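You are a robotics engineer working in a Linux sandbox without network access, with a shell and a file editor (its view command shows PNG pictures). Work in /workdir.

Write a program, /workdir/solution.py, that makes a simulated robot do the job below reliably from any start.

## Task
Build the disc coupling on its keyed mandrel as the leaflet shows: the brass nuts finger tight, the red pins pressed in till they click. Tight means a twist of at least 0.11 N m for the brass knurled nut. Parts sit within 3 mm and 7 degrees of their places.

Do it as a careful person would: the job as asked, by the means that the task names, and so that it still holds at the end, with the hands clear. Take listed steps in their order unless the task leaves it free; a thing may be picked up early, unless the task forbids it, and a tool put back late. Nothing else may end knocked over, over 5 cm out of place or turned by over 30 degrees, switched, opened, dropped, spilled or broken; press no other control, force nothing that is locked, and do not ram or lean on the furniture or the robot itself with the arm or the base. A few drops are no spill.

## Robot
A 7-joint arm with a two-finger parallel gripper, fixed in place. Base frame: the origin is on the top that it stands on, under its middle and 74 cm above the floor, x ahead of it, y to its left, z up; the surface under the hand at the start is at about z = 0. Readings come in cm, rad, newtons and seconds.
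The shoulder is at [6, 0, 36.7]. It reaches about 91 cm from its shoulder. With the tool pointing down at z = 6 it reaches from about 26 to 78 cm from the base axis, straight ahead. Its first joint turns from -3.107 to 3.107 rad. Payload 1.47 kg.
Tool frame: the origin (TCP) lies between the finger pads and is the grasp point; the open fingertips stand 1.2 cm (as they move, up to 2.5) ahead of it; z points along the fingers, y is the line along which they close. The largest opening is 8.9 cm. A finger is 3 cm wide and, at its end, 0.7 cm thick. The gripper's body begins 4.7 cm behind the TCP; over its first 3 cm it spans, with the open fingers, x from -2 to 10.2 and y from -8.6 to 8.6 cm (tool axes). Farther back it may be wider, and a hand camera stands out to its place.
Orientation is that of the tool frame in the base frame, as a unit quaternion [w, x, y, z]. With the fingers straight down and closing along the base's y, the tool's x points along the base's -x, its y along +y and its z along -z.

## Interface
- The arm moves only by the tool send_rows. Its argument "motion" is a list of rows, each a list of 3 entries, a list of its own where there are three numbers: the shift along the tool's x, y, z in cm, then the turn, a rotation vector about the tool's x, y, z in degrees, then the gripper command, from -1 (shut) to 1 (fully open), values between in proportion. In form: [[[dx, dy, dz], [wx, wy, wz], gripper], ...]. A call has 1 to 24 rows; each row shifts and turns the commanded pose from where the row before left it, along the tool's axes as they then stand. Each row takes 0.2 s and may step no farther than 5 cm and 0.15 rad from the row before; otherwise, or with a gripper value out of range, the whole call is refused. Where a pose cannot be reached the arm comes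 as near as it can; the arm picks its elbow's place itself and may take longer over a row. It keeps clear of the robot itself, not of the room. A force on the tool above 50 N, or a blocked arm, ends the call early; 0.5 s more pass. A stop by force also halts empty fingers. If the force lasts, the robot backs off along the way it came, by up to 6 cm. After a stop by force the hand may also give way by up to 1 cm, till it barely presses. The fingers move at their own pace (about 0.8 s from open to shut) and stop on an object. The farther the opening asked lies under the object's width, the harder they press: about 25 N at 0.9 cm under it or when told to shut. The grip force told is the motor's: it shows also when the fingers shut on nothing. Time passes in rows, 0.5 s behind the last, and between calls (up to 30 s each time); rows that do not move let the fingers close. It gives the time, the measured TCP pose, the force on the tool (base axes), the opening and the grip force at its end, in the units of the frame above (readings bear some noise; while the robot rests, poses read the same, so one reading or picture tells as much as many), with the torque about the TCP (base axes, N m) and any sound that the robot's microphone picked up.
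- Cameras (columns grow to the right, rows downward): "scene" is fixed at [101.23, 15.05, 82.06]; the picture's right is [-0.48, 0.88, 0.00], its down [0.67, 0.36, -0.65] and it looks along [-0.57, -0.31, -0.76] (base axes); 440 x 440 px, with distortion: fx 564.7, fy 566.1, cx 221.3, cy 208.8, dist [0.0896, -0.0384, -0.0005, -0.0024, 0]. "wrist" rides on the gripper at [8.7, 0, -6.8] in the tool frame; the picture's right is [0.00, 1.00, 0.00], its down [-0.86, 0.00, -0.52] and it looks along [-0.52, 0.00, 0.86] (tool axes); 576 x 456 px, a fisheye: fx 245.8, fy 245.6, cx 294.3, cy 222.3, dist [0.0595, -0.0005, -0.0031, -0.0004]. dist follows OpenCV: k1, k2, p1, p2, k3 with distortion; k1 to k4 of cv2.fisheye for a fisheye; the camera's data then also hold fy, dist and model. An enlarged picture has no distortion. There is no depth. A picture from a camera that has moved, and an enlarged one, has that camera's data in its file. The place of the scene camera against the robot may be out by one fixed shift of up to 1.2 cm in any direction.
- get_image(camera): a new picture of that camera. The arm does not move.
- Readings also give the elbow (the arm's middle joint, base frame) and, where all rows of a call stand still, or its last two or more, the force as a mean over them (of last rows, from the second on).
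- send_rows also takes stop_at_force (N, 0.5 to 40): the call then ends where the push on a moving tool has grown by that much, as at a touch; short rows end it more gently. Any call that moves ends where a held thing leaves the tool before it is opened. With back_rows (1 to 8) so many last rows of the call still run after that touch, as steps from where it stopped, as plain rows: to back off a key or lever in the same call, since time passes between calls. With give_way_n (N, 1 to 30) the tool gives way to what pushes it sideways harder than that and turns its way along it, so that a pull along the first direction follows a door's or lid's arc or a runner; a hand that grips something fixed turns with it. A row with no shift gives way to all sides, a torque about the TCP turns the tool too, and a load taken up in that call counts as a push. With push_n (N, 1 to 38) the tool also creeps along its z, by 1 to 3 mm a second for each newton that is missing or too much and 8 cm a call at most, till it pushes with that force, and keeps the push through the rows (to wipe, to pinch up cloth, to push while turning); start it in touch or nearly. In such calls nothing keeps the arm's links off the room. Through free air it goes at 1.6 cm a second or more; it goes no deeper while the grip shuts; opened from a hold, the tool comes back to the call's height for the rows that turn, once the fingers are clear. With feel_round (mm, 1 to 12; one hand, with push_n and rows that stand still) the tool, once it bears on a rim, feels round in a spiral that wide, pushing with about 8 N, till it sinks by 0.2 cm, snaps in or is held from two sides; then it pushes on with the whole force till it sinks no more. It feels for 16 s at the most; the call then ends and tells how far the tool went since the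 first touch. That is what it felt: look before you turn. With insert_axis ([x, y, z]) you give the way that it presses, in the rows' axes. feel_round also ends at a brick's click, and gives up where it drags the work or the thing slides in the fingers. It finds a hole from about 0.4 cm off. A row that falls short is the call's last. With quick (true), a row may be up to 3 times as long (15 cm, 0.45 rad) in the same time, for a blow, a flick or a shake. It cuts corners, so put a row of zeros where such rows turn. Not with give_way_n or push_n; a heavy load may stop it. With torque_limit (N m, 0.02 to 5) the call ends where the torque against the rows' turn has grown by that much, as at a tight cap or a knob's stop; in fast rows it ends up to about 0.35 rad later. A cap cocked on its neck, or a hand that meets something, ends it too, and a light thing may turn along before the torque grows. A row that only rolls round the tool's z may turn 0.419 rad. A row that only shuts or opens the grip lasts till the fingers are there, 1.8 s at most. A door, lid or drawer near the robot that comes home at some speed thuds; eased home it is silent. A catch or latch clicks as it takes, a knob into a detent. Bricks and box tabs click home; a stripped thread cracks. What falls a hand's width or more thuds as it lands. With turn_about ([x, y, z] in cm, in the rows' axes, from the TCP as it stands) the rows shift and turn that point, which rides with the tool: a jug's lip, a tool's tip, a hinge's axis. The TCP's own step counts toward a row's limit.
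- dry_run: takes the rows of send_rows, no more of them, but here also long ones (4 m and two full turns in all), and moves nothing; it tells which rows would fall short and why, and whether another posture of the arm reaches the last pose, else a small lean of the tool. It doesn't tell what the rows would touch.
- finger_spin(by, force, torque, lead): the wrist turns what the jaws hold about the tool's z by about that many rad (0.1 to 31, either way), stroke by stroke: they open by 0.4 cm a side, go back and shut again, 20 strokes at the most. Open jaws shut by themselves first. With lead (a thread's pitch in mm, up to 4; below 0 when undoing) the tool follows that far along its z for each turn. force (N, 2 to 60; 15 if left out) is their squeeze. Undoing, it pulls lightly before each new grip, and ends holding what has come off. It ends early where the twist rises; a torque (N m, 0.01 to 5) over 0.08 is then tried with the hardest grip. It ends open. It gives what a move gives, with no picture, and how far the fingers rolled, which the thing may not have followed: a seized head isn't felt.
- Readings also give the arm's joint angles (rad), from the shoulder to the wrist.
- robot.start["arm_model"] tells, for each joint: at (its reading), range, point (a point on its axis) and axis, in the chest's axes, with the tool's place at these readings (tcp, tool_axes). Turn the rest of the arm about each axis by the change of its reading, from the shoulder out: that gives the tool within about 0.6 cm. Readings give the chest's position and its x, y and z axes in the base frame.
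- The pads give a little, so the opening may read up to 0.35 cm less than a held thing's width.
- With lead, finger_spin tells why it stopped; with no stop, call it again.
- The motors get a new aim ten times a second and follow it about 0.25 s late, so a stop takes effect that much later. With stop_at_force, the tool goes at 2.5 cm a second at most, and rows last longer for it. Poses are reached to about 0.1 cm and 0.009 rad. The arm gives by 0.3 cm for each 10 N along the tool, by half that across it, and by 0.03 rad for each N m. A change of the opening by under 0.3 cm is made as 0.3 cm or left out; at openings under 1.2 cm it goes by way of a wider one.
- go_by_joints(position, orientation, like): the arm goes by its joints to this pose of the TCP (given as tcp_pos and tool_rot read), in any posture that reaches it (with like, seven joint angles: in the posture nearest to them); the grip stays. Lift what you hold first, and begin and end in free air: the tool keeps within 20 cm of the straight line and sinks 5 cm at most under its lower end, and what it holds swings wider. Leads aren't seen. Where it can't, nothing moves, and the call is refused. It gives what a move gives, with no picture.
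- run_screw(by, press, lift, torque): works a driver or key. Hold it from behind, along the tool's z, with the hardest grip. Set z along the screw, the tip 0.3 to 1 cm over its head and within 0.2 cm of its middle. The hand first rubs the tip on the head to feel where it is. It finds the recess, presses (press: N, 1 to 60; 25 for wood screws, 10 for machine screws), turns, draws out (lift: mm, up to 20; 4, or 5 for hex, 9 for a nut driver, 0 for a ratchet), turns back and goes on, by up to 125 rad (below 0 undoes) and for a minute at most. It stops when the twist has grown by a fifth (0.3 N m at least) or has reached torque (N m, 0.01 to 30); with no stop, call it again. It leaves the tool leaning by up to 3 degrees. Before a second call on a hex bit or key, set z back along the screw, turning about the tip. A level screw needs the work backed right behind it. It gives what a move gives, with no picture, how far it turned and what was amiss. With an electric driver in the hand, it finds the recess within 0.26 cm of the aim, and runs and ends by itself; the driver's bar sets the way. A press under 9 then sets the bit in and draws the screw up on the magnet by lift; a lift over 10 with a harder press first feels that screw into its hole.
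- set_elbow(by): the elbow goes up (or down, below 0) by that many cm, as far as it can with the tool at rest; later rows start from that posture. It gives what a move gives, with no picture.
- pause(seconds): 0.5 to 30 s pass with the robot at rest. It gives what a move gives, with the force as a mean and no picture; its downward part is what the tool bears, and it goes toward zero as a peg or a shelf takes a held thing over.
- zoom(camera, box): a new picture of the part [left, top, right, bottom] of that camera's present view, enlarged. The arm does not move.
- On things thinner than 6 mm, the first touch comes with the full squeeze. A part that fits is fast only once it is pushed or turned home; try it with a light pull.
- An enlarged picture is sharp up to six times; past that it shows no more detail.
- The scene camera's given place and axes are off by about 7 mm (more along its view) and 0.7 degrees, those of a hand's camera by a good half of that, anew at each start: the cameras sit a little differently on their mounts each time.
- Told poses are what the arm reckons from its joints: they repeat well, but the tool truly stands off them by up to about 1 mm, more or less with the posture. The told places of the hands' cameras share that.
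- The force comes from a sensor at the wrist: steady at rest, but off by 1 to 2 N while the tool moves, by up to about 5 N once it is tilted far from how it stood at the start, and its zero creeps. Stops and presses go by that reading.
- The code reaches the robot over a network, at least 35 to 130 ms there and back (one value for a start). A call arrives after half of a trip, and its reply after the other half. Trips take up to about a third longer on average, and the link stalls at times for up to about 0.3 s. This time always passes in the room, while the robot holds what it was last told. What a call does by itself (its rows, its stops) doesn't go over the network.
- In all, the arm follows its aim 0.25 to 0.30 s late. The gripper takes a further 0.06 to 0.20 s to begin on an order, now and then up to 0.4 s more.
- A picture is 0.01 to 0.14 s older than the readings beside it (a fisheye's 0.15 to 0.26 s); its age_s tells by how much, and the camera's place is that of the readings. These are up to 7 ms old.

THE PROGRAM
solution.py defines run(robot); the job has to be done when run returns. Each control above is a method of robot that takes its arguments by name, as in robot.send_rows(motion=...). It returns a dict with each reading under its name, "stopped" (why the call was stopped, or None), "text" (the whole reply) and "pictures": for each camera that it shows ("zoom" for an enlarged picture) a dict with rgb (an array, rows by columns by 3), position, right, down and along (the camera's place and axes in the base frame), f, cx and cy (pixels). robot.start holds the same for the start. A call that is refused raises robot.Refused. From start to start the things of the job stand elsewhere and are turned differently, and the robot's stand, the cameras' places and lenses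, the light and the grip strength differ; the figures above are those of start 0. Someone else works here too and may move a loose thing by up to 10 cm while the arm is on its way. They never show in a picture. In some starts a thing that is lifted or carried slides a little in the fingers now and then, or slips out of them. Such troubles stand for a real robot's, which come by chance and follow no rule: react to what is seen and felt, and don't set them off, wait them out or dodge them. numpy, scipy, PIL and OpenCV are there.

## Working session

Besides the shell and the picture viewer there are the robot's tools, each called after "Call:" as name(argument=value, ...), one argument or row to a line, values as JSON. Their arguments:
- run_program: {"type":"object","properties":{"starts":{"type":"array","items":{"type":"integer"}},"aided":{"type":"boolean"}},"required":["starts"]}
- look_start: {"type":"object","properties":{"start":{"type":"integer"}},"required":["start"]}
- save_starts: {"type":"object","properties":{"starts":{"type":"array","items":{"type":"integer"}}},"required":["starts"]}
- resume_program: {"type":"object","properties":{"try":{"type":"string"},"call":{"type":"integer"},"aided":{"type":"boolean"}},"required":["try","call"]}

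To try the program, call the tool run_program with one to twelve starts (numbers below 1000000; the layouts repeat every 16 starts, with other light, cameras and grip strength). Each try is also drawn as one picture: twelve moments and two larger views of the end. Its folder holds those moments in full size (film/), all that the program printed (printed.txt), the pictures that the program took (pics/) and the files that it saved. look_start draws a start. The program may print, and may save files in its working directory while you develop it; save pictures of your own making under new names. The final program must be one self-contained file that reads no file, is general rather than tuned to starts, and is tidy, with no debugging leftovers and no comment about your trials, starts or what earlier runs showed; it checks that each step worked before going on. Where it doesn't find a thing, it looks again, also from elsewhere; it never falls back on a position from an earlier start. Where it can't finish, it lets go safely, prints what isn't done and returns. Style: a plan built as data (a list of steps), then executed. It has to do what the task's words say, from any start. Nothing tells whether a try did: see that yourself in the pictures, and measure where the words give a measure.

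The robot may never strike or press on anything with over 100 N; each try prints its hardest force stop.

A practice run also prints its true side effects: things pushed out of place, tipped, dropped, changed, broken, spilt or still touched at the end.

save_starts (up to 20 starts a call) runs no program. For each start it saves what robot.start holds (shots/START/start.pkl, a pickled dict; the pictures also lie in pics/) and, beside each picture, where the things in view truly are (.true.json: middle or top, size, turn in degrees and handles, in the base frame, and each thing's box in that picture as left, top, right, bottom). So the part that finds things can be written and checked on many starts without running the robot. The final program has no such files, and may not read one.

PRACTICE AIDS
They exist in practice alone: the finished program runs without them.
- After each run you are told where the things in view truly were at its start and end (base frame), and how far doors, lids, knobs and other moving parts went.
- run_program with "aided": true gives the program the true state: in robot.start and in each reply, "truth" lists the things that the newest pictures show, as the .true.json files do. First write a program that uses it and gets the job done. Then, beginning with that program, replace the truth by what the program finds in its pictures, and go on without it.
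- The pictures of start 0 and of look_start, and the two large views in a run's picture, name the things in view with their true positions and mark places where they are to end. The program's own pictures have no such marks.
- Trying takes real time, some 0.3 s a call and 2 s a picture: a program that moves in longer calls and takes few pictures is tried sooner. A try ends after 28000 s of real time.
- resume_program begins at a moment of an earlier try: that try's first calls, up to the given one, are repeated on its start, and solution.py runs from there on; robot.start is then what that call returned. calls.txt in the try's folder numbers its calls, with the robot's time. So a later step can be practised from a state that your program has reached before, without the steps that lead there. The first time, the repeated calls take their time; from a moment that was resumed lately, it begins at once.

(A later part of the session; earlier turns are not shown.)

```bash
cd /workdir; cat src/d_* src/e_*
```

```text
# ---------------------------------------------------------------- the arm

class Kinematics:
    """The arm's model, for many postures at once."""

    def __init__(self, start):
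        model, chest = start["arm_model"], np.array(start["chest position"])
        self.rest = np.array(model["at"])
        self.low, self.high = np.array(model["range"]).T + [[0.06], [-0.06]]
        self.points = np.array(model["point"]) + chest
        self.axes = np.array(model["axis"]) / np.linalg.norm(model["axis"], axis=1)[:, None]
        self.tool = frame(np.array(model["tcp"]) + chest,
                          Rotation.from_matrix(np.array(model["tool_axes"]).T).as_matrix())
        self.shoulder = self.points[1]

    def forward(self, joints):
        """Tool poses, and a point on and the direction of each joint's axis."""
        rotation, offset = np.tile(np.eye(3), (len(joints), 1, 1)), np.zeros((len(joints), 3))
        points, axes = [], []
        for point, axis, angle in zip(self.points, self.axes, (joints - self.rest).T):
            points.append(rotation @ point + offset)
            axes.append(rotation @ axis)
            rotation = rotation @ Rotation.from_rotvec(angle[:, None] * axis).as_matrix()
            offset = points[-1] - rotation @ point
        poses = np.tile(np.eye(4), (len(joints), 1, 1))
        poses[:, :3, :3], poses[:, :3, 3] = rotation, offset
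        return poses @ self.tool, np.stack(points, axis=1), np.stack(axes, axis=1)

    def descend(self, targets, joints, rounds=40):
        """Damped least squares from the given postures; also tells which arrived."""
        joints = np.clip(joints, self.low, self.high)
        for _ in range(rounds):
            poses, points, axes = self.forward(joints)
            turns = targets[:, :3, :3] @ poses[:, :3, :3].transpose(0, 2, 1)
            error = np.hstack([(targets[:, :3, 3] - poses[:, :3, 3]) / 30,
                               Rotation.from_matrix(turns).as_rotvec()])
            if abs(error).max() < 1e-4:
                break
            slopes = np.concatenate([np.cross(axes, poses[:, None, :3, 3] - points) / 30, axes], 2)
            ease = np.tile([1, 1, 0.3, 1, 0.7, 1, 1], (len(joints), 1))
            for _ in range(2):
                eased = slopes * ease[..., None]
                normal = eased.transpose(0, 2, 1) @ eased + 4e-4 * np.eye(6)
                step = (eased @ np.linalg.solve(normal, error[..., None]))[..., 0] * ease
                ease = ease * ~(((joints <= self.low) & (step < 0))
                                | ((joints >= self.high) & (step > 0)))
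            step /= np.maximum(1, abs(step).max(axis=1) / 0.4)[:, None]
            joints = np.clip(joints + step, self.low, self.high)
        return joints, np.linalg.norm(error, axis=1) < 2e-3

    def strain(self, joints):
        """How far a posture is from an easy one: elbow up, joints well within their ranges."""
        room = np.minimum(joints - self.low, self.high - joints)
        return (abs(joints[..., 2]) + 0.3 * abs(joints[..., 4])
                + 3 * np.clip(0.3 - room, 0, None).sum(axis=-1)
                + 3 * np.clip(0.8 - joints[..., 3], 0, None))

    def wrist(self, poses):
        """Where the wrist is, from the shoulder, for each tool pose."""
        return poses[:, :3, 3] - 22 * poses[:, :3, 2] - self.shoulder

    def solve(self, targets):
        """The easiest posture for each pose, and its strain (infinite if out of reach)."""
        targets = np.asarray(targets)
        bearing = np.arctan2(*self.wrist(targets)[:, 1::-1].T)
        heading = np.arctan2(targets[:, 0, 1], -targets[:, 1, 1])
        seeds = np.tile([0, 0.3, 0, 2.1, 0, 0.7, 0], (3, len(targets), 1))
        seeds[..., 0] = bearing
        seeds[..., 6] = wrap(bearing - heading + np.array([[0], [0.9], [-0.9]]))
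        joints, arrived = self.descend(np.tile(targets, (3, 1, 1)), seeds.reshape(-1, 7))
        strain = np.where(arrived, self.strain(joints), np.inf).reshape(3, -1)
        best = strain.argmin(axis=0), np.arange(len(targets))
        return joints.reshape(3, -1, 7)[best], strain[best]

    def follow(self, target, joints):
        """The posture near `joints` that reaches the pose, or None."""
        joints, arrived = self.descend(target[None], np.array([joints], float))
        return joints[0] if arrived[0] else None


class Refusal(Setback):
    """The robot would not make a move."""


class Arm:
    """The robot's controls, in terms of poses, with its latest readings."""

    def __init__(self, robot):
        self.robot, self.model = robot, Kinematics(robot.start)
        self.mount, self.grip = Mount(), 1.0
        self.note(robot.start)
        self.aimed, self.wide = self.pose, Shot(robot.start["pictures"]["wrist"], self.mount)
        self.camera = inverse(self.pose) @ self.wide.told

    def note(self, reply):
        w, x, y, z = reply["tool_rot"]
        self.pose = frame(reply["tcp_pos"], Rotation.from_quat([x, y, z, w]).as_matrix())
        self.joints, self.opening = np.array(reply["joint angles"]), reply["opening"]
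        self.force = np.array(reply.get("mean force", reply["wrist_force"]))
        self.reply = reply
        return reply

    def command(self, name, **arguments):
        try:
            return self.note(getattr(self.robot, name)(**arguments))
        except self.robot.Refused as refusal:
            raise Refusal(f"{name} was refused: {refusal}") from None

    def rows(self, start, target, step):
        """Rows along the straight line between two poses."""
        change = untwist(inverse(start) @ target)
        count = int(np.ceil(max(np.linalg.norm(change[:3]) / step,
                                np.linalg.norm(change[3:]) / 0.12, 1)))
        turns = Rotation.from_rotvec(np.arange(count)[:, None] * change[3:] / count)
        return [[offset.tolist(), (change[3:] / count / DEG).tolist(), self.grip]
                for offset in turns.inv().apply(change[:3] / count)]

    def still(self, count):
        return [[[0, 0, 0], [0, 0, 0], self.grip]] * count

    def glide(self, target, step=2.0, **options):
        """Moves in a straight line; tells whether it got there without being stopped.

        Rows count from the commanded pose, about which the arm scatters a little, so only a
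        share of the last miss is made good.
        """
        start = between(self.aimed, self.pose, 0.3)
        rows, self.aimed = self.rows(start, target, step), target
        for first in range(0, len(rows), 24):
            if self.command("send_rows", motion=rows[first:first + 24], **options)["stopped"]:
                way, gone = (target - start)[:3, 3], (self.pose - start)[:3, 3]
                self.aimed = between(start, target, np.clip(gone @ way / (way @ way + 1e-9), 0, 1))
                return False
        return True

    def can_glide(self, target):
        rows = self.rows(self.pose, target, 5.0)
        return len(rows) <= 24 and not self.robot.dry_run(motion=rows).get("would fall short")

    def swing(self, posture):
        """Goes by the joints, in legs short enough to keep to an even course."""
        legs = int(np.ceil((abs(posture - self.joints) / [*[0.8] * 6, 1.7]).max()))
        for joints in np.linspace(self.joints, posture, legs + 1)[1:]:
            course = self.model.forward(np.linspace(self.joints, joints, 3)[1:])[0]
            x, y, z, w = Rotation.from_matrix(course[-1, :3, :3]).as_quat().tolist()
            try:
                self.command("go_by_joints", position=course[-1, :3, 3].tolist(),
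                             orientation=[w, x, y, z], like=joints.tolist())
                self.aimed = self.pose if self.reply["stopped"] else course[-1]
            except Refusal:
                for pose in course:
                    if not (self.can_glide(pose) and self.glide(pose)):
                        raise
            if self.reply["stopped"]:
                raise Setback(f"the arm was stopped on its way: {self.reply['stopped']}")

    def jaws(self, opening):
        self.grip = float(np.clip(2 * opening / MAX_OPENING - 1, -1, 1))
        self.command("send_rows", motion=self.still(1))

    def meets_twist(self, torque):
        """Rolls the hand slowly, shut for the while; tells whether the twist grew that much."""
        opening = self.opening
        if self.joints[6] > 1:
            self.glide(self.pose @ turn(z=-1))
        self.jaws(0)
        rows = [[[0, 0, 0], [0, 0, 3], self.grip]] * 16
        stopped = self.command("send_rows", motion=rows, torque_limit=torque)["stopped"]
        self.aimed = self.pose
        trace("wrung", stopped, self.reply["wrist_torque"])
        self.jaws(opening)
        return "torque grew" in (stopped or "")

    def settle(self):
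        self.command("pause", seconds=0.5)

    def hand(self):
        return Body(hand_shape(self.opening), self.pose)

    def picture(self):
        return Shot(self.robot.get_image(camera="wrist")["pictures"]["wrist"], self.mount,
                    self.hand())

    def close_up(self, points, margin=0.5):
        """An enlarged picture that takes in the points and `margin` cm round them."""
        camera = self.pose @ self.camera @ self.mount.error
        points = np.reshape(points, (-1, 3))
        pixels = self.wide.project(points, camera)
        border = margin * self.wide.lens["f"] / np.linalg.norm(points[0] - camera[:3, 3])
        half = np.clip(np.ptp(pixels, axis=0).max() / 2 + border, 46, 165)
        size = np.array(self.wide.rgb.shape[1::-1])
        centre = np.clip((pixels.min(axis=0) + pixels.max(axis=0)) / 2, half, size - half)
        box = [int(value) for value in (*(centre - half), *(centre + half))]
        return Shot(self.robot.zoom(camera="wrist", box=box)["pictures"]["zoom"], self.mount,
                    self.hand())


# ---------------------------------------------------------------- the bench

SEARCH_RANGE, TAPE_TINT = 46, (0.125, -0.185)
WAIST = {"spacer bush": BUSH_HEIGHT / 2, "brass nut": NUT_HEIGHT / 2, "red pin": 2.6}
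RADIUS = {"spacer bush": 0.7, "brass nut": 0.8, "red pin": 0.7}
# For each kind, the height of its telling outline and the turn after which that repeats.
OUTLINES = {"pin block": (2.4, np.pi), "nut block": (1.0, np.pi),
            "studded hub": (HUB_HEIGHT, THIRD), "drilled hub": (FLANGE, THIRD),
            "flex ring": (RING_THICKNESS, THIRD), "brass nut": (NUT_HEIGHT, DEG),
            "spacer bush": (BUSH_HEIGHT, DEG)}
UPRIGHT = [0.3, 0.3, 0.01, 1e-4, 1e-4, 0.1]
# How a kind can rest: for each tilt of its axis, in degrees, how high its middle then is.
LYING, PROPPED, INVERTED = 90, 112, 180
STANCES = {"spacer bush": {0: 0.5, LYING: 0.7}, "brass nut": {0: 0.8, LYING: 0.8, INVERTED: 0.8},
           "red pin": {LYING: 0.7, PROPPED: 0.87, INVERTED: 0.6},
           "studded hub": {0: 0, 62.7: 1.69, 108: 3.6, INVERTED: STUD_TOP},
           "drilled hub": {0: 0, 117.3: 2.97, INVERTED: HUB_HEIGHT},
           "flex ring": {0: 0, INVERTED: RING_HEIGHT}}


class Grid:
    """Square cells over a patch of the bench; arrays on it are indexed [y, x]."""

    def __init__(self, centre, half, cell):
        self.cell, self.size = cell, int(2 * half / cell)
        self.corner = np.asarray(centre[:2], float) - half

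    def points(self, z):
        x, y = np.meshgrid(*(self.corner[:, None] + self.cell * np.arange(self.size)))
        return np.dstack([x, y, np.full_like(x, z)])

    def place(self, row, column):
        return self.corner + self.cell * np.array([column, row])

    def index(self, points):
        cells = np.rint((points[..., :2] - self.corner) / self.cell).astype(int)
        cells = np.clip(cells, 0, self.size - 1)
        return cells[..., 1], cells[..., 0]

    def stencil(self, half):
        steps = self.cell * np.arange(-int(half / self.cell), int(half / self.cell) + 1)
        return np.meshgrid(steps, steps)

    def grow(self, mask, by):
        """The mask grown by so many cm, or shrunk if that is negative."""
        if by < 0:
            return ~self.grow(mask == 0, -by)
        distance = cv2.distanceTransform((mask == 0).astype(np.uint8), cv2.DIST_L2, 5)
        return distance * self.cell <= by

    def peaks(self, score, floor, apart, count):
        score, found = score.copy(), []
        while len(found) < count and score.max() > floor:
            row, column = np.unravel_index(score.argmax(), score.shape)
            found.append((row, column))
            cv2.circle(score, (int(column), int(row)), int(apart / self.cell), -1, -1)
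        return found


def mean_over(image, stencil):
    return cv2.filter2D(image.astype(np.float32), -1, (stencil / stencil.sum()).astype(np.float32),
                        borderType=cv2.BORDER_CONSTANT)


def plate_guesses(shots):
    """Likely poses of the mandrel's plate: blue rectangles of its size with green round them."""
    grid = Grid((10, 0), 85, 0.5)
    points, blue, green, views = grid.points(PLATE_TOP), 0, 0, 0
    for shot in shots:
        pixels = shot.project(points)
        rgb = sample(shot.smooth, pixels)
        seen = shot.contains(pixels) & (rgb.mean(axis=2) > 0.12)
        red_tint, blue_tint = np.moveaxis(chroma(rgb), 2, 0)
        blue = blue + seen * ((blue_tint > 0.03) & (red_tint < -0.05))
        green = green + seen * ((blue_tint < -0.02) & (red_tint < -0.03))
        views = views + seen
    blue, green = blue / np.maximum(views, 1), green / np.maximum(views, 1)
    x, y = grid.stencil(10)
    yaws, scores = np.arange(0, np.pi, 7.5 * DEG), []
    for yaw in yaws:
        distance = slab(-4.8, 4.8, -5.2, 5.2)(*polar(np.hypot(x, y), np.arctan2(y, x) - yaw))
        scores.append(mean_over(blue - green, distance < 0)
                      + mean_over(green - blue, (distance > 0) & (distance < 2)))
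    scores = np.array(scores)
    return [shift(*grid.place(*cell)) @ turn(z=yaws[scores[:, cell[0], cell[1]].argmax()])
            for cell in grid.peaks(scores.max(axis=0), 0.7, 8, 3)]


def bench_tint(shots, plate):
    """The chroma of the bench top, as seen round the plate."""
    places = apply(plate, [(*polar(radius, angle), 0) for radius in (9, 12, 15)
                           for angle in np.arange(0, 2 * np.pi, 0.1)])
    return np.median(np.vstack([chroma(sample(shot.smooth, shot.project(places)))
                                [shot.sees(places)] for shot in shots]), axis=0)


def patches(mask, area):
    """The mask without its specks and without patches smaller than `area`."""
    mask = cv2.morphologyEx(mask.astype(np.uint8), cv2.MORPH_OPEN, np.ones((3, 3)))
    _, labels, stats, _ = cv2.connectedComponentsWithStats(mask)
    return mask & (stats[:, cv2.CC_STAT_AREA] > area)[labels]


def bare_bench(shot, tint, known):
    """The pixels that show the bare bench top, the yellow tape on it or the `known` points."""
    colour, lit = chroma(shot.smooth) - tint, shot.smooth.mean(axis=2) > 0.09
    bare = patches(lit & (np.linalg.norm(colour, axis=2) < 0.042), 150)
< truncated lines 305-306 >
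....project(known)
    marks[tuple(pixels[shot.contains(pixels, 0)].astype(int).T[::-1])] = 1
    return (bare | cv2.dilate(marks, np.ones((9, 9)))).astype(np.float32)


def carve(grid, shots, tint, plate, known):
    """How high unknown things may stand on each cell, and on which cells parts may lie.

    Air is free where some picture shows the bare bench through it.  A large hidden area is
    taken for a leaflet, whose face leans away from the plate.
    """
    masks, ground = [bare_bench(shot, tint, known) for shot in shots], grid.points(0)

    def free(points):
        pixels = [shot.project(points) for shot in shots]
        return np.any([(sample(mask, where) > 0.7) & shot.contains(where)
                       for shot, mask, where in zip(shots, masks, pixels)], axis=0)

    bare = grid.grow(grid.grow(free(ground), -0.5), 0.5)
    outline = cv2.convexHull(cv2.findNonZero(bare.astype(np.uint8)))
    top = grid.grow(cv2.fillConvexPoly(np.zeros(bare.shape, np.uint8), outline, 1), -1.5)
    hidden = ~bare
    for shot, mask in zip(shots, masks):
        pixels = shot.project(ground)
        fingertips = shot.project(apply(shot.hand.pose, (FINGER_HALF_WIDTH, 0, 2.5)))[1]
        hidden |= (shot.contains(pixels) & (pixels[..., 1] < fingertips - 15)
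                   & (sample(mask, pixels) < 0.5))
    off_stand, off_axis = from_stand(ground), np.linalg.norm(ground, axis=2)
    hidden &= off_stand > 3
    large = hidden & grid.grow(grid.grow(hidden, -8), 11)
    large = top & grid.grow(grid.grow(large, 5), -5)
    heights, small = np.float32(STAND_TOP * (off_stand < 0.2)), top & hidden & ~large
    levels = [0.8, 1.2, *np.arange(1.6, 4.1, 0.6), *np.arange(5, 10)]
    for z, above in zip(levels, levels[1:]):
        heights[small] = np.where(free(ground[small] + z * UP), heights[small], above)
    heights = np.maximum(heights, 7 * (grid.grow(heights > 6.5, 1) & (off_stand > 2)))
    heights[off_axis < COLUMN_RADIUS] = COLUMN_TOP
    inward = -np.sign((ground - plate[:3, 3]) @ plate[:3, 0])[..., None] * plate[:3, 0]
    behind = large.copy()
    for depth in np.arange(0.5, 10, 0.5):
        heights[behind] = min(TALLEST, 3 * depth + 1)
        behind &= large[grid.index(ground + depth * inward)]
    return heights, top & ~grid.grow(large, -1.5) & (off_stand > -5) & (off_axis > PEDESTAL_RADIUS)


def from_above(grid, shots, z, values, channels=2):
    """The mean over the pictures of `values` of each, laid flat on the plane at height z."""
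    points = grid.points(z)
    coarse = points[2::4, 2::4]
    total, views = np.zeros((2, *points.shape[:2], channels), np.float32)
    for shot in shots:
        in_view = np.uint8(shot.sees(coarse.reshape(-1, 3))).reshape(coarse.shape[:2])
        in_view = cv2.resize(cv2.erode(in_view, np.ones((3, 3))), points.shape[:2])
        left, top, width, height = cv2.boundingRect(in_view)
        window = np.s_[top:top + height, left:left + width]
        if width:
            total[window] += in_view[window][..., None] * values(shot, shot.project(points[window]))
            views[window] += in_view[window][..., None]
    return total / np.maximum(views, 1.3)


def colours(shot, pixels):
    return sample(shot.features, pixels) * [0.4, 1, 1]


def outline_guesses(grid, shots, shape, z, yaws, count):
    """Upright poses where the edges of a shape at height z match those in the pictures."""
    field = from_above(grid, shots, z, lambda s, at: edge_field(sample(s.features, at), 0.015))
    field = cv2.GaussianBlur(field, (0, 0), 0.7)
    middle, scores = int(shape.extent / grid.cell) + 1, []
    for yaw in yaws:
        edges = moved(turn(z=yaw), shape.rims[abs(shape.rims[:, 2] - z) < 0.1])
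        columns, rows = (np.rint(edges[:, :2] / grid.cell).astype(int) + middle).T
        kernel = np.zeros((2 * middle + 1, 2 * middle + 1, 2), np.float32)
        dx, dy = edges[:, 3:5].T
        wanted = np.column_stack([dy ** 2 - dx ** 2, -2 * dx * dy])
        np.add.at(kernel, (rows, columns), wanted / len(edges))
        scores.append(sum(cv2.filter2D(field[..., k], -1, kernel[..., k]) for k in (0, 1)))
    scores = np.array(scores)
    return [shift(*grid.place(*cell)) @ turn(z=yaws[scores[:, cell[0], cell[1]].argmax()])
            for cell in grid.peaks(scores.max(axis=0), 0.15, 1.2, count)]


class Part:
    """A thing of the job, where it was last seen and, on the stack, which slot it takes."""

    def __init__(self, kind, pose, slot=None):
        self.kind, self.pose, self.slot = kind, pose, slot

    @property
    def overturned(self):
        return self.kind in OVERTURNED and self.tilt > 0

    @property
    def shape(self):
        return (OVERTURNED if self.overturned else SHAPES)[self.kind]

    @property
    def body(self):
        return Body(self.shape, self.pose)

    @property
    def middle(self):
        """The middle of a sleeve or of a pin's head; for other things, that of the foot."""
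        return apply(self.pose, (0, 0, WAIST.get(self.kind, 0)))

    @property
    def tilt(self):
        """The tilt of the stance that is nearest to the part's pose."""
        seen = lean_between(self.pose, frame()) / DEG
        return min((0, *STANCES.get(self.kind, ())), key=lambda tilt: abs(tilt - seen))

    @property
    def heading(self):
        """The way that the foot of a part on its side points."""
        return np.arctan2(-self.pose[1, 2], -self.pose[0, 2])

    @property
    def points(self):
        return apply(self.pose, self.shape.skin)

    def covers(self, place, margin=0.4):
        """Whether the part, seen from above, comes within `margin` of a place."""
        points = np.vstack([self.points, self.middle])
        return np.hypot(*(points[:, :2] - place[:2]).T).min() < margin


def joined(parts):
    """Upright parts as one body, in the frame of the first."""
    def placed(outline, back):
        return lambda x, y: outline(*(row[0] * x + row[1] * y + row[3] for row in back[:2]))

    solids, rims, barrels = [], [], []
    for part in parts:
        local = inverse(parts[0].pose) @ part.pose
        solids += [(placed(outline, inverse(local)), bottom + local[2, 3], top + local[2, 3])
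                   for outline, bottom, top in part.shape.solids]
        barrels += [(*apply(local, (x, y, 0))[:2], radius, bottom + local[2, 3], top + local[2, 3])
                    for x, y, radius, bottom, top in part.shape.barrels]
        rims.append(moved(local, part.shape.rims))
    return Body(Shape(solids, rims, barrels), parts[0].pose)


def resting(kind, place, heading, tilt):
    """A part that rests on `place` in one of its stances, with its foot towards `heading`."""
    middle = shift(*place[:2], place[2] + STANCES[kind][tilt]) @ turn(z=heading)
    arm_up = turn(y=-tilt * DEG) @ turn(z=np.pi * (kind == "studded hub"))
    return Part(kind, middle @ arm_up @ shift(z=-WAIST.get(kind, 0)))


def locate_loose(part, shots, others=(), reach=0.6, swivel=9 * DEG, count=4):
    """Fits a resting part that may have shifted and turned about the vertical.

    An inverted nut gets a bonus, since it matches the upright outline nearly as well.
    """
    rounded, propped = part.kind in WAIST and part.tilt in (0, INVERTED), part.tilt == PROPPED
    ranges = {0: (reach, reach / 6), 1: (reach, reach / 6), 5: (0 if rounded else swivel, 3 * DEG)}
    spread = [reach / 2, reach / 2, 0.015 + 0.1 * propped, 1e-4, 0.003 + 0.1 * propped, 0.2]
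    pose, quality = locate(part.body, shots, ranges, spread, others,
                           frame(part.middle) @ turn(z=part.heading), count)
    return Fit(pose, quality + 0.13 * (part.kind == "brass nut" and part.tilt == INVERTED))


def locate_leaning(part, shots, others):
    """Fits a large part of which one side may have come to rest on something."""
    ranges = {0: (0.45, 0.15), 1: (0.45, 0.15), 2: (1.0, 0.5),
              3: (18 * DEG, 6 * DEG), 4: (18 * DEG, 6 * DEG)}
    pivot = frame(apply(part.pose, (0, 0, OUTLINES[part.kind][0])))
    return locate(part.body, shots, ranges, [0.4, 0.4, 0.8, 0.2, 0.2, 0.1], others, pivot)


def identify(kind, place, shots, others=()):
    """The best fit of a part that rests near `place`, whichever way up and round."""
    fits = []
    for tilt in STANCES[kind]:
        count = 12 if tilt % INVERTED else 1 if kind in WAIST else 4
        fits += [locate_loose(resting(kind, place, heading, tilt), shots[:1], others,
                              0.6 if kind in WAIST else 2.4, 15 * DEG, 1)
                 for heading in np.arange(count) * 30 * DEG]
    fits.sort(key=lambda fit: -fit.quality)
    fits = [locate_loose(Part(kind, fit.pose), shots, others, 0.3, 6 * DEG, 1) for fit in fits[:3]]
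    if kind not in WAIST and max(fit.quality for fit in fits) < 0.8:
        leaning = [locate_leaning(Part(kind, fit.pose), shots, others) for fit in fits]
        fits += [Fit(pose, quality - 0.08) for pose, quality in leaning]
    pose, quality = max(fits, key=lambda fit: fit.quality)
    keyed = "hub" in kind and not Part(kind, pose).tilt
    return Fit(turn_to_keyway(pose, shots) if keyed else pose, quality)


def newcomers(shots, earlier, vacated, plate, kind):
    """Blobs of a part's size that are new or lie at `vacated` points, the likeliest first."""
    size = 1 if kind in WAIST else 3
    grid = Grid(plate[:3, 3], SEARCH_RANGE, 0.125 * size)
    now, before = (mean_over(from_above(grid, views, 0.6 + size / 2, colours, 3),
                             disc(0.6 * size)(*grid.stencil(0.7 * size)) < 0)
                   for views in (shots, earlier))
    moved_off = np.zeros(before.shape[:2], bool)
    moved_off[grid.index(vacated)] = True
    before[grid.grow(moved_off, size)] = 0
    contrast = np.linalg.norm(now - before, axis=2)
    for step in np.rint(polar(13, np.arange(16) * np.pi / 8)).astype(int).T:
        contrast = np.minimum(contrast, np.linalg.norm(now - np.roll(now, step, (0, 1)), axis=2))
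    contrast /= 1 + (np.linalg.norm(grid.points(0) - plate[:3, 3], axis=2) / 32) ** 4
    return [grid.place(*cell) for cell in grid.peaks(contrast, 0.008, 1.3 * size, 200)]


def shank_heading(head, shots):
    """The way from a pin's head along which a narrow streak stands out from its ground."""
    headings = np.arange(0, 2 * np.pi, 4 * DEG)
    strip = np.array([[(x, y, 0) for x in np.arange(1.0, 2.3, 0.2)] for y in (-0.55, 0, 0.55)])
    points, score = np.array([head + apply(turn(z=heading), strip) for heading in headings]), 0
    for shot in shots:
        left, middle, right = np.moveaxis(sample(shot.features, shot.project(points)), 1, 0)
        score += np.minimum(*np.linalg.norm([middle - left, middle - right], axis=-1)).mean(axis=1)
    return headings[(score + np.roll(score, 1) + np.roll(score, -1)).argmax()]


def turn_to_keyway(pose, shots, others=()):
    """The hub's pose among three like ones that has the dark keyway on its x axis."""
    slot = [(x, y, HUB_HEIGHT) for x in (1.13, 1.2, 1.27) for y in (-0.15, 0, 0.15)]
    poses = [pose @ turn(z=angle) for angle in KEY_SIDE]
    return min(poses, key=lambda p: brightness(shots, apply(p, slot), others) or 1)


def top_tint(part, shots, tint):
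    """How much redder and bluer than the bench a sleeve's top looks in each picture."""
    points = apply(part.pose, arc(0.55, 2 * WAIST[part.kind], 12)[:, :3])
    return np.array([np.median(chroma(sample(shot.smooth, shot.project(points))), axis=0) - tint
                     for shot in shots]).T


def has_its_colour(part, shots, tint):
    """Whether a small part, in any stance, looks red, brassy or grey as it should."""
    if part.kind not in WAIST:
        return True
    points = part.points
    top = points[points[:, 2] > points[:, 2].max() - 0.25]
    top = top[np.linalg.norm(top - part.middle, axis=1) < 1.1]
    if not len(top):
        return True
    red, blue = np.median([np.median(chroma(sample(shot.smooth, shot.project(top))), axis=0)
                           for shot in shots], axis=0) - tint
    return red > 0.03 and part.kind == ("red pin" if red > 0.22 else
                                        "brass nut" if blue < -0.02 else "spacer bush")


def facing(shots, place):
    """The pictures that show a place, the one from straightest above first."""
    return sorted((shot for shot in shots if shot.sees(np.array([place], float))[0]),
                  key=lambda shot: np.hypot(*(shot.eye - place)[:2]))


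def find_pins(shots, plate, is_open):
    grid, pins = Grid(plate[:3, 3], SEARCH_RANGE, 0.125), []
    redness = from_above(grid, shots, 1.0, lambda shot, at: chroma(sample(shot.smooth, at)))
    redness = mean_over(np.minimum(redness[..., 0], 0.4), disc(0.6)(*grid.stencil(0.7)) < 0)
    for cell in grid.peaks(redness, 0.23, 1.2, 12):
        head = np.array([*grid.place(*cell), 0.9])
        views = facing(shots, head)[:3]
        if views and is_open(head):
            heading = shank_heading(head, views)
            tip = apply(inverse(plate), head + [*polar(WAIST["red pin"], heading), 0])
            tilt = PROPPED if SHAPES["mandrel"].covers(tip, 0.1) else LYING
            fit = locate_loose(resting("red pin", head * [1, 1, 0], heading, tilt), views)
            if fit.quality > 0.3:
                pins.append(Part("red pin", fit.pose))
    return pins


def rate_upright(kind, shots, plate, tint, is_open):
    """Upright things of a kind that the pictures may show, each with the quality of its fit."""
    (z, symmetry), sleeve = OUTLINES[kind], kind in WAIST
    grid = Grid(plate[:3, 3], SEARCH_RANGE, 0.125 if sleeve else 0.2)
    yaws = np.arange(0, symmetry, 4 * DEG)
    guesses = outline_guesses(grid, shots, SHAPES[kind], z, yaws, 20 if sleeve else 5)
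    if kind == "flex ring":  # its six lobes are alike but for the bushes
        guesses += [guess @ turn(z=THIRD / 2) for guess in guesses]
    for guess in guesses:
        views = facing(shots, guess[:3, 3])[:3]
        if views and is_open(guess[:3, 3]):
            pose, quality = refine(Body(SHAPES[kind], guess), views, UPRIGHT, reach=0.25)
            part = Part(kind, turn_to_keyway(pose, views) if "hub" in kind else pose)
            if sleeve:
                red, blue = top_tint(part, views, tint)
                quality += 0.15 if (blue.min() < -0.02) == (kind == "brass nut") else -0.1
                quality *= red.max() > 0.03
            yield quality, part


def find_parts(shots, plate, tint, is_open):
    """The loose things that stand or lie wherever `is_open` allows, the surest first."""
    found = find_pins(shots, plate, is_open)

    def vacant(place):
        return is_open(place) and not any(part.covers(place) for part in found)

    for kinds in (OUTLINES.keys() - WAIST.keys(), OUTLINES.keys() & WAIST.keys()):
        rated = [pair for kind in kinds for pair in rate_upright(kind, shots, plate, tint, vacant)]
        for quality, part in sorted(rated, key=lambda pair: -pair[0]):
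            if quality > 0.6 and vacant(part.middle):
                found.append(part)
    return found
```

```bash
cd /workdir; cat src/f_*
```

```text
# ---------------------------------------------------------------- keeping clear

CRUISE, FOLDED_REACH, ELBOW_ASIDE, ELBOW_FOLDED = 6.5, 24, 1.3, 2.55
POISE = (-0.36, 0.0, 2.42, 0.0, 0.8)
# How far behind the plate the hand may go, as a wall may stand behind the leaflet.
BEHIND_THE_PLATE = 40


class Bench:
    """What is known of the bench: the mandrel, what is built on it and what lies about."""

    def __init__(self, plate):
        self.mandrel, self.built, self.loose = Part("mandrel", plate), [], []
        self.grid = Grid(plate[:3, 3], 66, 0.4)
        self.relief = np.full((self.grid.size, self.grid.size), TALLEST, np.float32)
        self.tint = self.open = self.first_sight = None
        self.mirages, self.depth = [], np.inf

    @property
    def parts(self):
        return [self.mandrel, *self.built, *self.loose]

    def play(self, pose):
        """How far the key's play has let a hub turn on the mandrel."""
        return wrap(yaw_of(pose) - yaw_of(self.mandrel.pose))

    def guides(self, kind):
        """The built parts by which a part of this kind is aimed, its base first."""
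        stack = [self.mandrel, *self.built]
        return stack[[part.kind for part in stack].index(JOINTS[kind].base):]

    def seat(self, kind, slot, base=None):
        """Where a part belongs, given where its base is seen.

        The drilled hub shares the play of the key between the mandrel and the ring.
        """
        base = self.guides(kind)[0].pose if base is None else base
        return seat(kind, slot, base) @ turn(z=-0.15 * self.play(base) * (kind == "drilled hub"))

    def height_of(self, part):
        """How far a built part stands above its seat."""
        return part.pose[2, 3] - self.seat(part.kind, part.slot)[2, 3]

    def free_slots(self, kind, shoulder):
        """The slots still to be filled; the nearest comes last, so it can serve as a holder."""
        slots = sorted(range(len(JOINTS[kind].angles)),
                       key=lambda slot: gap(self.seat(kind, slot), frame(shoulder)))
        taken = [part.slot for part in self.built if part.kind == kind]
        return [slot for slot in slots[1:] + slots[:1] if slot not in taken]

    def take_stock(self, wide_shots, close_ups):
        """Finds the loose parts anew, and the relief of whatever else stands there."""
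        self.tint = bench_tint(wide_shots, self.mandrel.pose)
        self.loose = [part for part in self.loose if part.slot is not None]
        self.map_relief(wide_shots + close_ups)
        used_up = JOINTS.keys() - self.lacking().keys()
        self.loose += [part for part in find_parts(close_ups, self.mandrel.pose, self.tint,
                                                   self.is_open) if part.kind not in used_up]
        self.first_sight = self.first_sight or (close_ups, np.vstack(
            [part.points for part in self.parts if part.kind in JOINTS] or [np.zeros((0, 3))]))
        self.map_relief(wide_shots + close_ups)

    def lacking(self):
        """How many parts of each kind are neither built in nor known to lie about."""
        return (Counter({kind: len(joint.angles) for kind, joint in JOINTS.items()})
                - Counter(part.kind for part in self.parts))

    def likely_fallen(self, kind, shots):
        """What may be a part of this kind, in any stance, wherever something new has turned up."""
        known, plate = [part for part in self.parts if part.kind in JOINTS], self.mandrel.pose
        spots = [spot for spot in newcomers(shots, *self.first_sight, plate, kind)
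                 if self.open[self.grid.index(spot)] and not self.is_bolt(spot)]
        spots = (self.ground(spot) for spot in spots if not any(p.covers(spot) for p in known))
        rated = []
        for rank, spot in enumerate(islice(spots, 8)):
            if views := facing(shots, spot + UP)[:3]:
                quality, part = self.recognise(kind, spot, views)
                doubts = rank + 8 * sum(gap(part.pose, mirage) < 1.5 for mirage in self.mirages)
                if quality > 0.4:
                    rated.append((quality - 0.03 * doubts, part))
        trace("fallen", kind, [(round(q, 2), p.tilt, p.middle.round(1).tolist()) for q, p in rated])
        return [part for _, part in sorted(rated, key=lambda pair: -pair[0])]

    def recognise(self, kind, spot, shots):
        """How well a part that rests near the spot fits the pictures, and that part."""
        pose, quality = identify(kind, spot, shots, self.bodies_near(frame(spot)))
        part = Part(kind, pose)
        unlikely = (not has_its_colour(part, shots, self.tint)
                    or kind in WAIST and self.is_bolt(part.middle))
        return quality - 0.3 * unlikely, part

    def bodies_near(self, pose, without=None):
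        return [part.body for part in self.parts
                if part is not without and gap(part.pose, pose) < 12]

    def map_relief(self, shots):
        known = np.vstack([STAND.skin, *(part.points for part in self.parts)])
        self.relief, self.open = carve(self.grid, shots, self.tint, self.mandrel.pose, known)

    def ground(self, place):
        """The point under a place on the bench, the plate or a block."""
        tops = [part.shape.solids[0][2] for part in self.parts if part.kind not in JOINTS
                and part.shape.covers(apply(inverse(part.pose), [*place[:2], 0]), 0)]
        return np.array([*place[:2], max(tops, default=0.0)])

    def is_off_the_wall(self, poses):
        across = (inverse(self.mandrel.pose) @ np.reshape(poses, (-1, 4, 4)))[:, 0]
        return (hand_cloud(MAX_OPENING) @ across[:, :3].T + across[:, 3]).min() > -self.depth

    def is_bolt(self, place):
        bolts = apply(self.mandrel.pose, [(*bolt, 0) for bolt in BOLTS])
        return np.hypot(*(bolts[:, :2] - place[:2]).T).min() < 1

    def is_open(self, place):
        on_plate = self.mandrel.shape.covers(apply(inverse(self.mandrel.pose), place), 0)
        return self.open[self.grid.index(place)] and not on_plate


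class Obstacles:
    """How high things stand on a patch of the bench, when grown by various margins."""

    def __init__(self, bench, parts, grid):
        self.grid, self.grown = grid, {}
        self.heights = bench.relief[bench.grid.index(grid.points(0))]
        for part in parts:
            points = part.points
            np.maximum.at(self.heights, grid.index(points), points[:, 2])
        self.heights[[0, -1]] = self.heights[:, [0, -1]] = 0

    def headroom(self, points, margin):
        """The least height of the points over what stands within `margin` of them."""
        if margin not in self.grown:
            x, y = self.grid.stencil(margin + 1e-6)
            self.grown[margin] = cv2.dilate(self.heights, np.uint8(np.hypot(x, y) < margin + 0.03))
        return (points[..., 2] - self.grown[margin][self.grid.index(points)]).min()


class Planner:
    """Chooses grasps and ways that the arm can reach and that touch nothing."""

    # The room round the fingers and round the rest of the hand, with its cost.
    SQUEEZES = [(0.7, 1.5, 0.0), (0.4, 1.0, 0.7), (0.2, 0.6, 2.0), (0.1, 0.3, 6.0)]

    def __init__(self, model, bench, parts):
        self.model, self.bench, self.wide = model, bench, Obstacles(bench, parts, bench.grid)
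        self.patch = lru_cache(4)(lambda *centre: Obstacles(bench, parts, Grid(centre, 28, 0.1)))

    def near(self, place):
        return self.patch(*6 * np.rint(place[:2] / 6))

    def tightness(self, pose, openings):
        """A cost for how little room the hand has at a pose; infinite if it would touch."""
        fingers, rest = (apply(pose, np.vstack(cloud))
                         for cloud in zip(*(hand_points(round(w, 1)) for w in openings)))
        obstacles = self.near(pose[:3, 3])
        for finger_margin, margin, cost in self.SQUEEZES:
            if (obstacles.headroom(fingers, finger_margin) > 0.09
                    and obstacles.headroom(rest, margin) > margin):
                return cost
        return np.inf

    def arm_is_clear(self, joints):
        poses, points, _ = self.model.forward(np.atleast_2d(joints))
        if not self.bench.is_off_the_wall(poses):
            return False
        flange = poses[:, :3, 3] - 24 * poses[:, :3, 2]
        links = [np.linspace(points[:, 5], end, 4) for end in (flange, points[:, [3, 5]].mean(1))]
        links = np.reshape(links, (-1, 3))
        links = links[np.hypot(*(links - self.model.shoulder)[:, :2].T) > 22]
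        return not len(links) or self.wide.headroom(links, 5.5) > 5.5

    def rank(self, poses, openings, costs):
        """Yields (index, cost, joints) for the usable poses, the best first."""
        costs = np.array([cost + self.tightness(pose, widths) if np.isfinite(cost) else cost
                          for pose, widths, cost in zip(poses, openings, costs)])
        roomy = np.flatnonzero(np.isfinite(costs))
        if len(roomy):
            joints, strain = self.model.solve(np.array(poses)[roomy])
            reach = np.hypot(*self.model.wrist(np.array(poses)[roomy])[:, :2].T)
            total = (costs[roomy] + strain + 0.15 * abs(joints[:, 6])
                     + 0.8 * np.clip(FOLDED_REACH - reach, 0, None))
            for k in np.argsort(total)[:np.isfinite(total).sum()]:
                pose, cloud = poses[roomy[k]], hand_cloud(max(openings[roomy[k]]))
                heights = np.linspace(self.shortfall(pose, cloud) + 1, -0.3, 5)
                postures, arrived = self.model.descend(np.array([raised(pose, z) for z in heights]),
                                                       np.tile(joints[k], (5, 1)))
                arrived &= abs(postures[:, 2]) < ELBOW_ASIDE
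                if arrived.all() and self.arm_is_clear(postures):
                    yield roomy[k], total[k], joints[k]

    def shortfall(self, poses, cloud, extra=0.0):
        """By how much points that ride with the tool are too low for travel at these poses."""
        poses = np.reshape(poses, (-1, 4, 4))
        points = cloud @ poses[:, :3, :3].transpose(0, 2, 1) + poses[:, None, :3, 3]
        room = min(self.wide.headroom(points, 2.0) - 2.2, points[..., 2].min() - CRUISE)
        return max(0.0, extra - room)

    def way_is_clear(self, first, last, cloud):
        joints = np.linspace(first, last, int(abs(last - first).max() / 0.02) + 2)
        return (self.shortfall(self.model.forward(joints)[0], cloud) < 0.8
                and self.arm_is_clear(joints))

    def postures_above(self, joints):
        """Postures to pass through on the way from or to the given one."""
        pose = self.model.forward(joints[None])[0][0]
        bearing = np.arctan2(pose[1, 3], pose[0, 3] - self.model.shoulder[0])
        found = [self.model.follow(raised(pose, height), joints) for height in (5, 12, 22)]
        return [*(posture for posture in found if posture is not None),
                np.array([bearing, *POISE, joints[6]])]

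    def routes(self, first, last, cloud):
        """Yields clear ways between two postures, as lists of postures, the shortest first."""
        stops = np.array([first, last, *self.postures_above(first), *self.postures_above(last)])
        lengths = abs(stops[:, None, :6] - stops[:, :6]).max(axis=2) + 0.05
        is_clear = lru_cache(lambda begin, end: self.way_is_clear(stops[begin], stops[end], cloud))
        ways = [[0, *via, 1] for count in range(4)
                for via in permutations(range(2, len(stops)), count)]
        for way in sorted(ways, key=lambda way: lengths[way[:-1], way[1:]].sum()):
            if all(map(is_clear, way, way[1:])):
                yield stops[way[1:]]

    def crowding(self, part, pose):
        """A cost for pushing a part from this tool pose; infinite if the lane is blocked."""
        stroke, foot = push_stroke(part, pose), self.bench.ground(part.middle) + 0.5 * UP
        lane = foot + np.linspace(0.2, 1, 8)[:, None] * stroke
        if self.near(foot).headroom(lane, 0.3) < 0:
            return np.inf
        return (max(self.tightness(frame(share * stroke) @ pose, (0,)) for share in (0.3, 0.6, 1))
                + sum(self.wide.headroom(lane[-1], margin) < 0 for margin in (1.2, 2, 2.8, 3.6)))

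    def can_run_in(self, hold):
        """Whether the hand can slide along its axis into a grasp that may be under the stand."""
        hand = np.vstack(hand_points(round(hold.opening, 1)))
        for back in np.arange(0, hold.run_in, 2):
            points = apply(hold.pose @ shift(z=-back), hand)
            under, z = from_stand(points) < 1, points[:, 2]
            wall = np.where(z < STAND_BOTTOM, PEDESTAL_RADIUS + 0.3, COLUMN_RADIUS + 2)
            if ((from_stand(points) < 0.2) & (z > STAND_BOTTOM - 0.2) & (z < STAND_TOP + 0.8)
                    | (np.hypot(*points[:, :2].T) < wall) | (z < 0.1)).any():
                return False
            if self.near(hold.pose[:3, 3]).headroom(points[~under], 0.4) < 0.1:
                return False
        return True

    def free_places(self, near):
        """Poses on the bare bench with room round them, in easy reach and not far off."""
        grid = self.bench.grid
        points, bare = grid.points(0)[..., :2], (self.wide.heights < 0.1) & self.bench.open
        room = grid.cell * cv2.distanceTransform(bare.astype(np.uint8), cv2.DIST_L2, 5)
        reach, detour, from_plate = (np.linalg.norm(points - place[:2], axis=2) for place in
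                                     (self.model.shoulder, near, self.bench.mandrel.middle))
        score = (20 + np.minimum(room, 8) - 0.04 * detour - 0.15 * abs(from_plate - 16)
                 - 0.3 * np.clip(abs(reach - 48) - 10, 0, None))
        cells = grid.peaks(score * (room > 3.5), 0, 6, 8)
        return np.reshape([shift(*grid.place(*cell)) @ turn(z=angle * DEG)
                           for cell in cells for angle in range(0, 360, 30)], (-1, 4, 4))


# ---------------------------------------------------------------- grasps

# To turn a part over, the hand tilts by `tip` before it sets the part down.  A part that is
# taken askew may swivel and let the fingers close farther by `play`.  Under the stand, the
# hand comes in along its own axis, from `run_in` back.
Grasp = namedtuple("Grasp", "pose width opening cost fit_to_place tip play run_in",
                   defaults=[0.0, 0.0, 0.0])
FLANGES = {"studded hub": (STUD_SIDE, HUB_HEIGHT - FLANGE / 2),
           "drilled hub": (KEY_SIDE, FLANGE / 2)}
AT_A_WALL, RUN_IN = -8 * DEG, 14.0
LEANS = [(side * tilt * DEG, -side * offset, 1 + tilt / 20) for tilt, offset
         in [(10, 0.2), (15, 0.5), (20, 0.7), (20, 1.1), (35, 1.1)] for side in (-1, 1)]
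HEADINGS = np.arange(0, 360, 15) * DEG


def entrance(hold):
    """The pose that the hand comes straight down to on its way to a grasp."""
    return hold.pose @ shift(z=-hold.run_in)


def pinch(point, floor, width, heading, tilt=0.0, offset=0.0, cost=0.0, fit_to_place=True,
          slack=0.9, roll=0.0):
    """A grasp round `point` with the fingers' lowest corner at the height `floor`.

    The point lies `offset` from the middle of the pads, towards the camera.
    """
    to_corner = FINGER_HALF_WIDTH + offset * np.sign(tilt)
    depth = (point[2] - floor - to_corner * abs(np.sin(tilt))) / np.cos(tilt)
    pose = (frame(point) @ hand_down(heading) @ turn(x=roll) @ turn(y=tilt)
            @ shift(-offset, 0, depth - tip_depth(width)))
    return Grasp(pose, width, min(width + slack, MAX_OPENING), cost if depth > 0.12 else np.inf,
                 fit_to_place)


def grasps(part, north):
    """The ways to take hold of a part as it lies; some only serve to move it elsewhere."""
    if part.kind in WAIST:
        on_its_side = part.tilt in (LYING, PROPPED)
        return list(lying_grasps(part)) if on_its_side else standing_grasps(part, north)
    if part.overturned and part.kind in FLANGES:
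        return list(flank_grasps(part))
    if part.overturned:
        foot, holds = part.pose @ shift(z=RING_HEIGHT) @ turn(y=np.pi), inverted_ring_grasps()
    else:
        foot, holds = part.pose, upright_grasps(part.kind, north - yaw_of(part.pose))
    return [hold._replace(pose=foot @ hold.pose) for hold in holds]


def upright_grasps(kind, north):
    """Grasps of a hub or the ring, in its own frame."""
    if kind == "studded hub":
        return [pinch((*polar(1.28, arm), 2.35), 1.3 - abs(tilt) / 30, 7.04,
                      arm + side * np.pi / 2, tilt * DEG, cost=abs(tilt) / 8, slack=1.6)
                for arm, side, tilt in product(STUD_SIDE, (-1, 1), (0, -10, 10, -20, 20))]
    if kind == "drilled hub":
        return [pinch((0, 0, 2.2), 1.25, 3.8, heading, tilt, offset, cost)
                for heading in north + HEADINGS for tilt, offset, cost in [(0, 0, 0), *LEANS[:6]]]
    return [pinch((*polar(BOLT_CIRCLE, bush), 0.9), 0.47, 1.4, bush + np.pi + aside, tilt, offset,
                  cost + 0.5 * abs(aside))
            for bush, aside in product(KEY_SIDE, np.arange(-150, 181, 30) * DEG)
            for tilt, offset, cost in [(0, 0, 0), *LEANS[:8]]]


def inverted_ring_grasps():
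    """Grasps across a ring that stands on its bushes; the slanting ones serve to turn it over."""
    ways = [(-33, 0.7, 112, 0), (55, -1.1, -112, 1), (0, 0, 0, 8)]
    return [pinch((0, 0, RING_HEIGHT), 0.35, 8.3, heading, tilt * DEG, offset, cost, False)
            ._replace(tip=tip * DEG, play=0.4)
            for heading, (tilt, offset, tip, cost) in product(KEY_SIDE + STUD_SIDE, ways)]


def standing_grasps(part, north):
    """Grasps of a sleeve or pin that stands on either end."""
    headings = north + HEADINGS
    point, nut = part.middle + 0.2 * UP, part.kind == "brass nut"
    holds = [(0, offset, 2 * abs(offset)) for offset in (0, -0.55, 0.55, -1.1, 1.1)] + LEANS
    found = [pinch(point + 0.2 * nut * UP, point[2] - 0.45, 2 * RADIUS[part.kind], heading, tilt,
                   offset, cost + 3 * (slack < 0.9), not (part.tilt or nut and offset), slack)
             for heading, (tilt, offset, cost), slack in product(headings, holds, (0.9, 0.5))]
    found += [pinch(point, point[2] - 0.55, 2 * RADIUS[part.kind], heading, AT_A_WALL, -1.1, 6,
                    False) for heading in headings]
    if part.tilt == INVERTED:
        found += [pinch(part.middle, part.middle[2] - 0.35, 2 * RADIUS[part.kind], heading, 0,
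                        -1.1, -4, False)._replace(tip=55 * DEG) for heading in headings]
    return found


def flank_grasps(hub):
    """Grasps of an overturned hub by the flanks of a level or raised arm, from its end."""
    arms, z = FLANGES[hub.kind]
    for arm, side, steeper in product(arms, (1, -1), (0, 12, 24)):
        point = apply(hub.pose, (*polar(3.25, arm), z))
        x, y, rise = apply(hub.pose, (0, 0, z)) - point
        tilt = min(np.arctan2(np.hypot(x, y), -rise), 50 * DEG) - steeper * DEG
        hand = hand_down(np.arctan2(side * y, side * x), side * tilt)
        yield Grasp(frame(point) @ hand @ shift(z=-tip_depth(2.25)), 2.25, 3.5,
                    steeper / 10 if rise < 0.5 else np.inf, False)


def lying_grasps(part):
    """Grasps of a pin or sleeve on its side: by its sides, by its ends or by a pin's shank.

    To be stood up, it is held with the fingers slanting towards its lower end.
    """
    ahead, pitch = part.heading, np.arcsin(-part.pose[2, 2])
    points, length = part.points, part.shape.skin[:, 2].max()
    holds = [(part.middle, 2 * RADIUS[part.kind], 0.0, 0.0),
             (apply(part.pose, (0, 0, length / 2)), length, np.pi / 2, 4.0)]
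    if part.kind == "red pin":
        holds.append((apply(part.pose, (0, 0, 0.9)), 0.6, 0.0, 4.0))
    for (point, width, across, extra), side, tilt, offset, (under, slack) in product(
            holds, (1, -1), [AT_A_WALL, *np.arange(-40, 61, 10) * DEG],
            (-1.25, -1.1, -0.6, 0, 0.6, 1.1, 1.25), [(0.55, 0.9), (0.32, 0.55)]):
        slant = side * tilt - pitch
        to_place = not extra and side > 0 and slant > 34 * DEG and offset == -1.1
        cost = abs(slant - 50 * DEG) * 3 if to_place else 0.5 + abs(tilt) + abs(offset) / 2
        grasp = pinch(point, point[2] - under, width, ahead + across + (side < 0) * np.pi, tilt,
                      offset, cost + extra + 3 * (slack < 0.9), to_place, slack,
                      -0.6 * side * pitch * bool(across))
        fits = abs(span_between_pads(grasp, points)).max() < width / 2 + 0.25
        yield grasp if fits else grasp._replace(cost=np.inf)


def span_between_pads(grasp, points):
    """From where to where, along the line of closing, points come between the pads."""
    x, y, z = apply(inverse(grasp.pose), points).T
    y = y[(abs(x) < FINGER_HALF_WIDTH + 0.15) & (z < tip_depth(grasp.width) + 0.15)]
    return np.array([y.min(initial=0), y.max(initial=0)])


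def skew_grasps(part, north):
    """Grasps of a small part that need not be square to it, to get it out of a tight spot."""
    points, middle, found = part.points, part.middle, []
    for heading, tilt, offset, under in product(
            north + HEADINGS, np.array([-30, -15, -8, 0, 8, 15, 30, 45]) * DEG,
            (-1.3, -1.1, -0.6, 0, 0.6, 1.1, 1.3), (0.5, 0.25)):
        floor = middle[2] - under
        trial = pinch(middle + 0.25 * UP, floor, 1.5, heading, tilt, offset)
        span = span_between_pads(trial, points)
        width = max(np.ptp(span) - 0.1, 0.6)
        grasp = pinch(middle + 0.25 * UP + span.mean() * trial.pose[:3, 1], floor, width, heading,
                      tilt, offset, 2 * width + abs(tilt) + offset ** 2 - 3 * under, False, 0.7)
        found.append(grasp._replace(play=max(width - 1.2, 0)))
    return found


def low_grasps(part, north):
    """Grasps with the hand laid low, to get a small part out from under the stand.

    The fingertips go past its middle by `bite`.  A pin that lies crosswise can also be taken
    by the near rim of its head, short of the shank.
    """
    points, lying, found = part.points, part.tilt in (LYING, PROPPED), []
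    head = points[apply(inverse(part.pose), points)[:, 2] > PIN_SHANK - 0.01]
    ways = list(product((part.heading if lying else north) + HEADINGS, (0.3, 0), [points]))
    if lying and part.kind == "red pin":
        ways += [(part.heading + side * np.pi / 2, -0.36, head) for side in (1, -1)]
    for (heading, bite, taken), tilt in product(ways, (52, 58, 64)):
        pose = frame(part.middle) @ hand_down(heading, tilt * DEG) @ shift(1.15, 0, bite - 2.48)
        span = span_between_pads(Grasp(pose, 1.5, 0, 0, False), taken)
        width = max(np.ptp(span) - 0.1, 0.6)
        found.append(Grasp(pose @ shift(y=span.mean()), width, width + 0.8, 2 * width - 6 * bite + 3,
                           False, play=max(width - 1.2, 0), run_in=RUN_IN))
    return found if from_stand(part.middle) < 4 else []


def pushes(part, north):
    """Places for the shut fingers beside a part, to push it along with their broad side."""
    points, found = part.points, []
    floor = points[:, 2].min() + 0.25
    for heading, side in product(north + HEADINGS, (1, -1)):
        outward = side * hand_down(heading)[:3, 1]
        beside = part.middle + (((points - part.middle) @ outward).max() + 1.1) * outward
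        found += [pinch((*beside[:2], floor + 0.7), floor, 0, heading, tilt * DEG, offset,
                        abs(tilt) / 20 + abs(offset), slack=0)
                  for tilt, offset in product((0, -20, 20), (0, -1, 1))]
    return found


def push_stroke(part, pose):
    """How far and which way the fingers go from this tool pose to push a part."""
    return 4.5 * np.sign((part.middle - pose[:3, 3]) @ pose[:3, 1]) * pose[:3, 1]


# ---------------------------------------------------------------- where parts go

# A part's slots lie at `angles` on a circle of `radius`, `rise` above the foot of its base.
# It first meets its guide `entry` above the seat and is let go of `release` above the seat.
Joint = namedtuple("Joint", "base radius angles rise entry release")
RING_SEAT = HUB_HEIGHT + BUSH_HEIGHT
NUT_SEAT = RING_SEAT + RING_THICKNESS
JOINTS = {
    "studded hub": Joint("mandrel", 0, [0], PLATE_TOP, MANDREL_TOP - PLATE_TOP, 0),
    "spacer bush": Joint("studded hub", BOLT_CIRCLE, STUD_SIDE, HUB_HEIGHT, 2.1, 0),
    "flex ring": Joint("studded hub", 0, [0], RING_SEAT, 1.1, 0),
    "brass nut": Joint("studded hub", BOLT_CIRCLE, STUD_SIDE, NUT_SEAT, 0.8, 0.55),
    "drilled hub": Joint("studded hub", 0, [0], RING_SEAT + RING_HEIGHT, 1.3, 0),
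    "red pin": Joint("drilled hub", BOLT_CIRCLE, KEY_SIDE, FLANGE - PIN_SHANK, PIN_SHANK, 0.9)}


def release_height(part):
    """Slanting fingers cannot take a spacer all the way down, so it slides the rest."""
    return JOINTS[part.kind].release + 0.9 * (part.kind == "spacer bush" and part.tilt == LYING)


def seat(kind, slot, base):
    """Where a part belongs, given the pose of the part that it goes on."""
    joint = JOINTS[kind]
    return base @ shift(*polar(joint.radius, joint.angles[slot]), joint.rise)


def like_turns(kind):
    """The turns about its axis that make no difference to a part."""
    if kind in WAIST:
        return [turn(z=angle) for angle in HEADINGS]
    return [turn(z=angle) for angle in (KEY_SIDE if kind == "flex ring" else [0])]


def nominal_seat(kind, slot, plate):
    base = JOINTS[kind].base
    return seat(kind, slot, plate if base == "mandrel" else nominal_seat(base, 0, plate))
```

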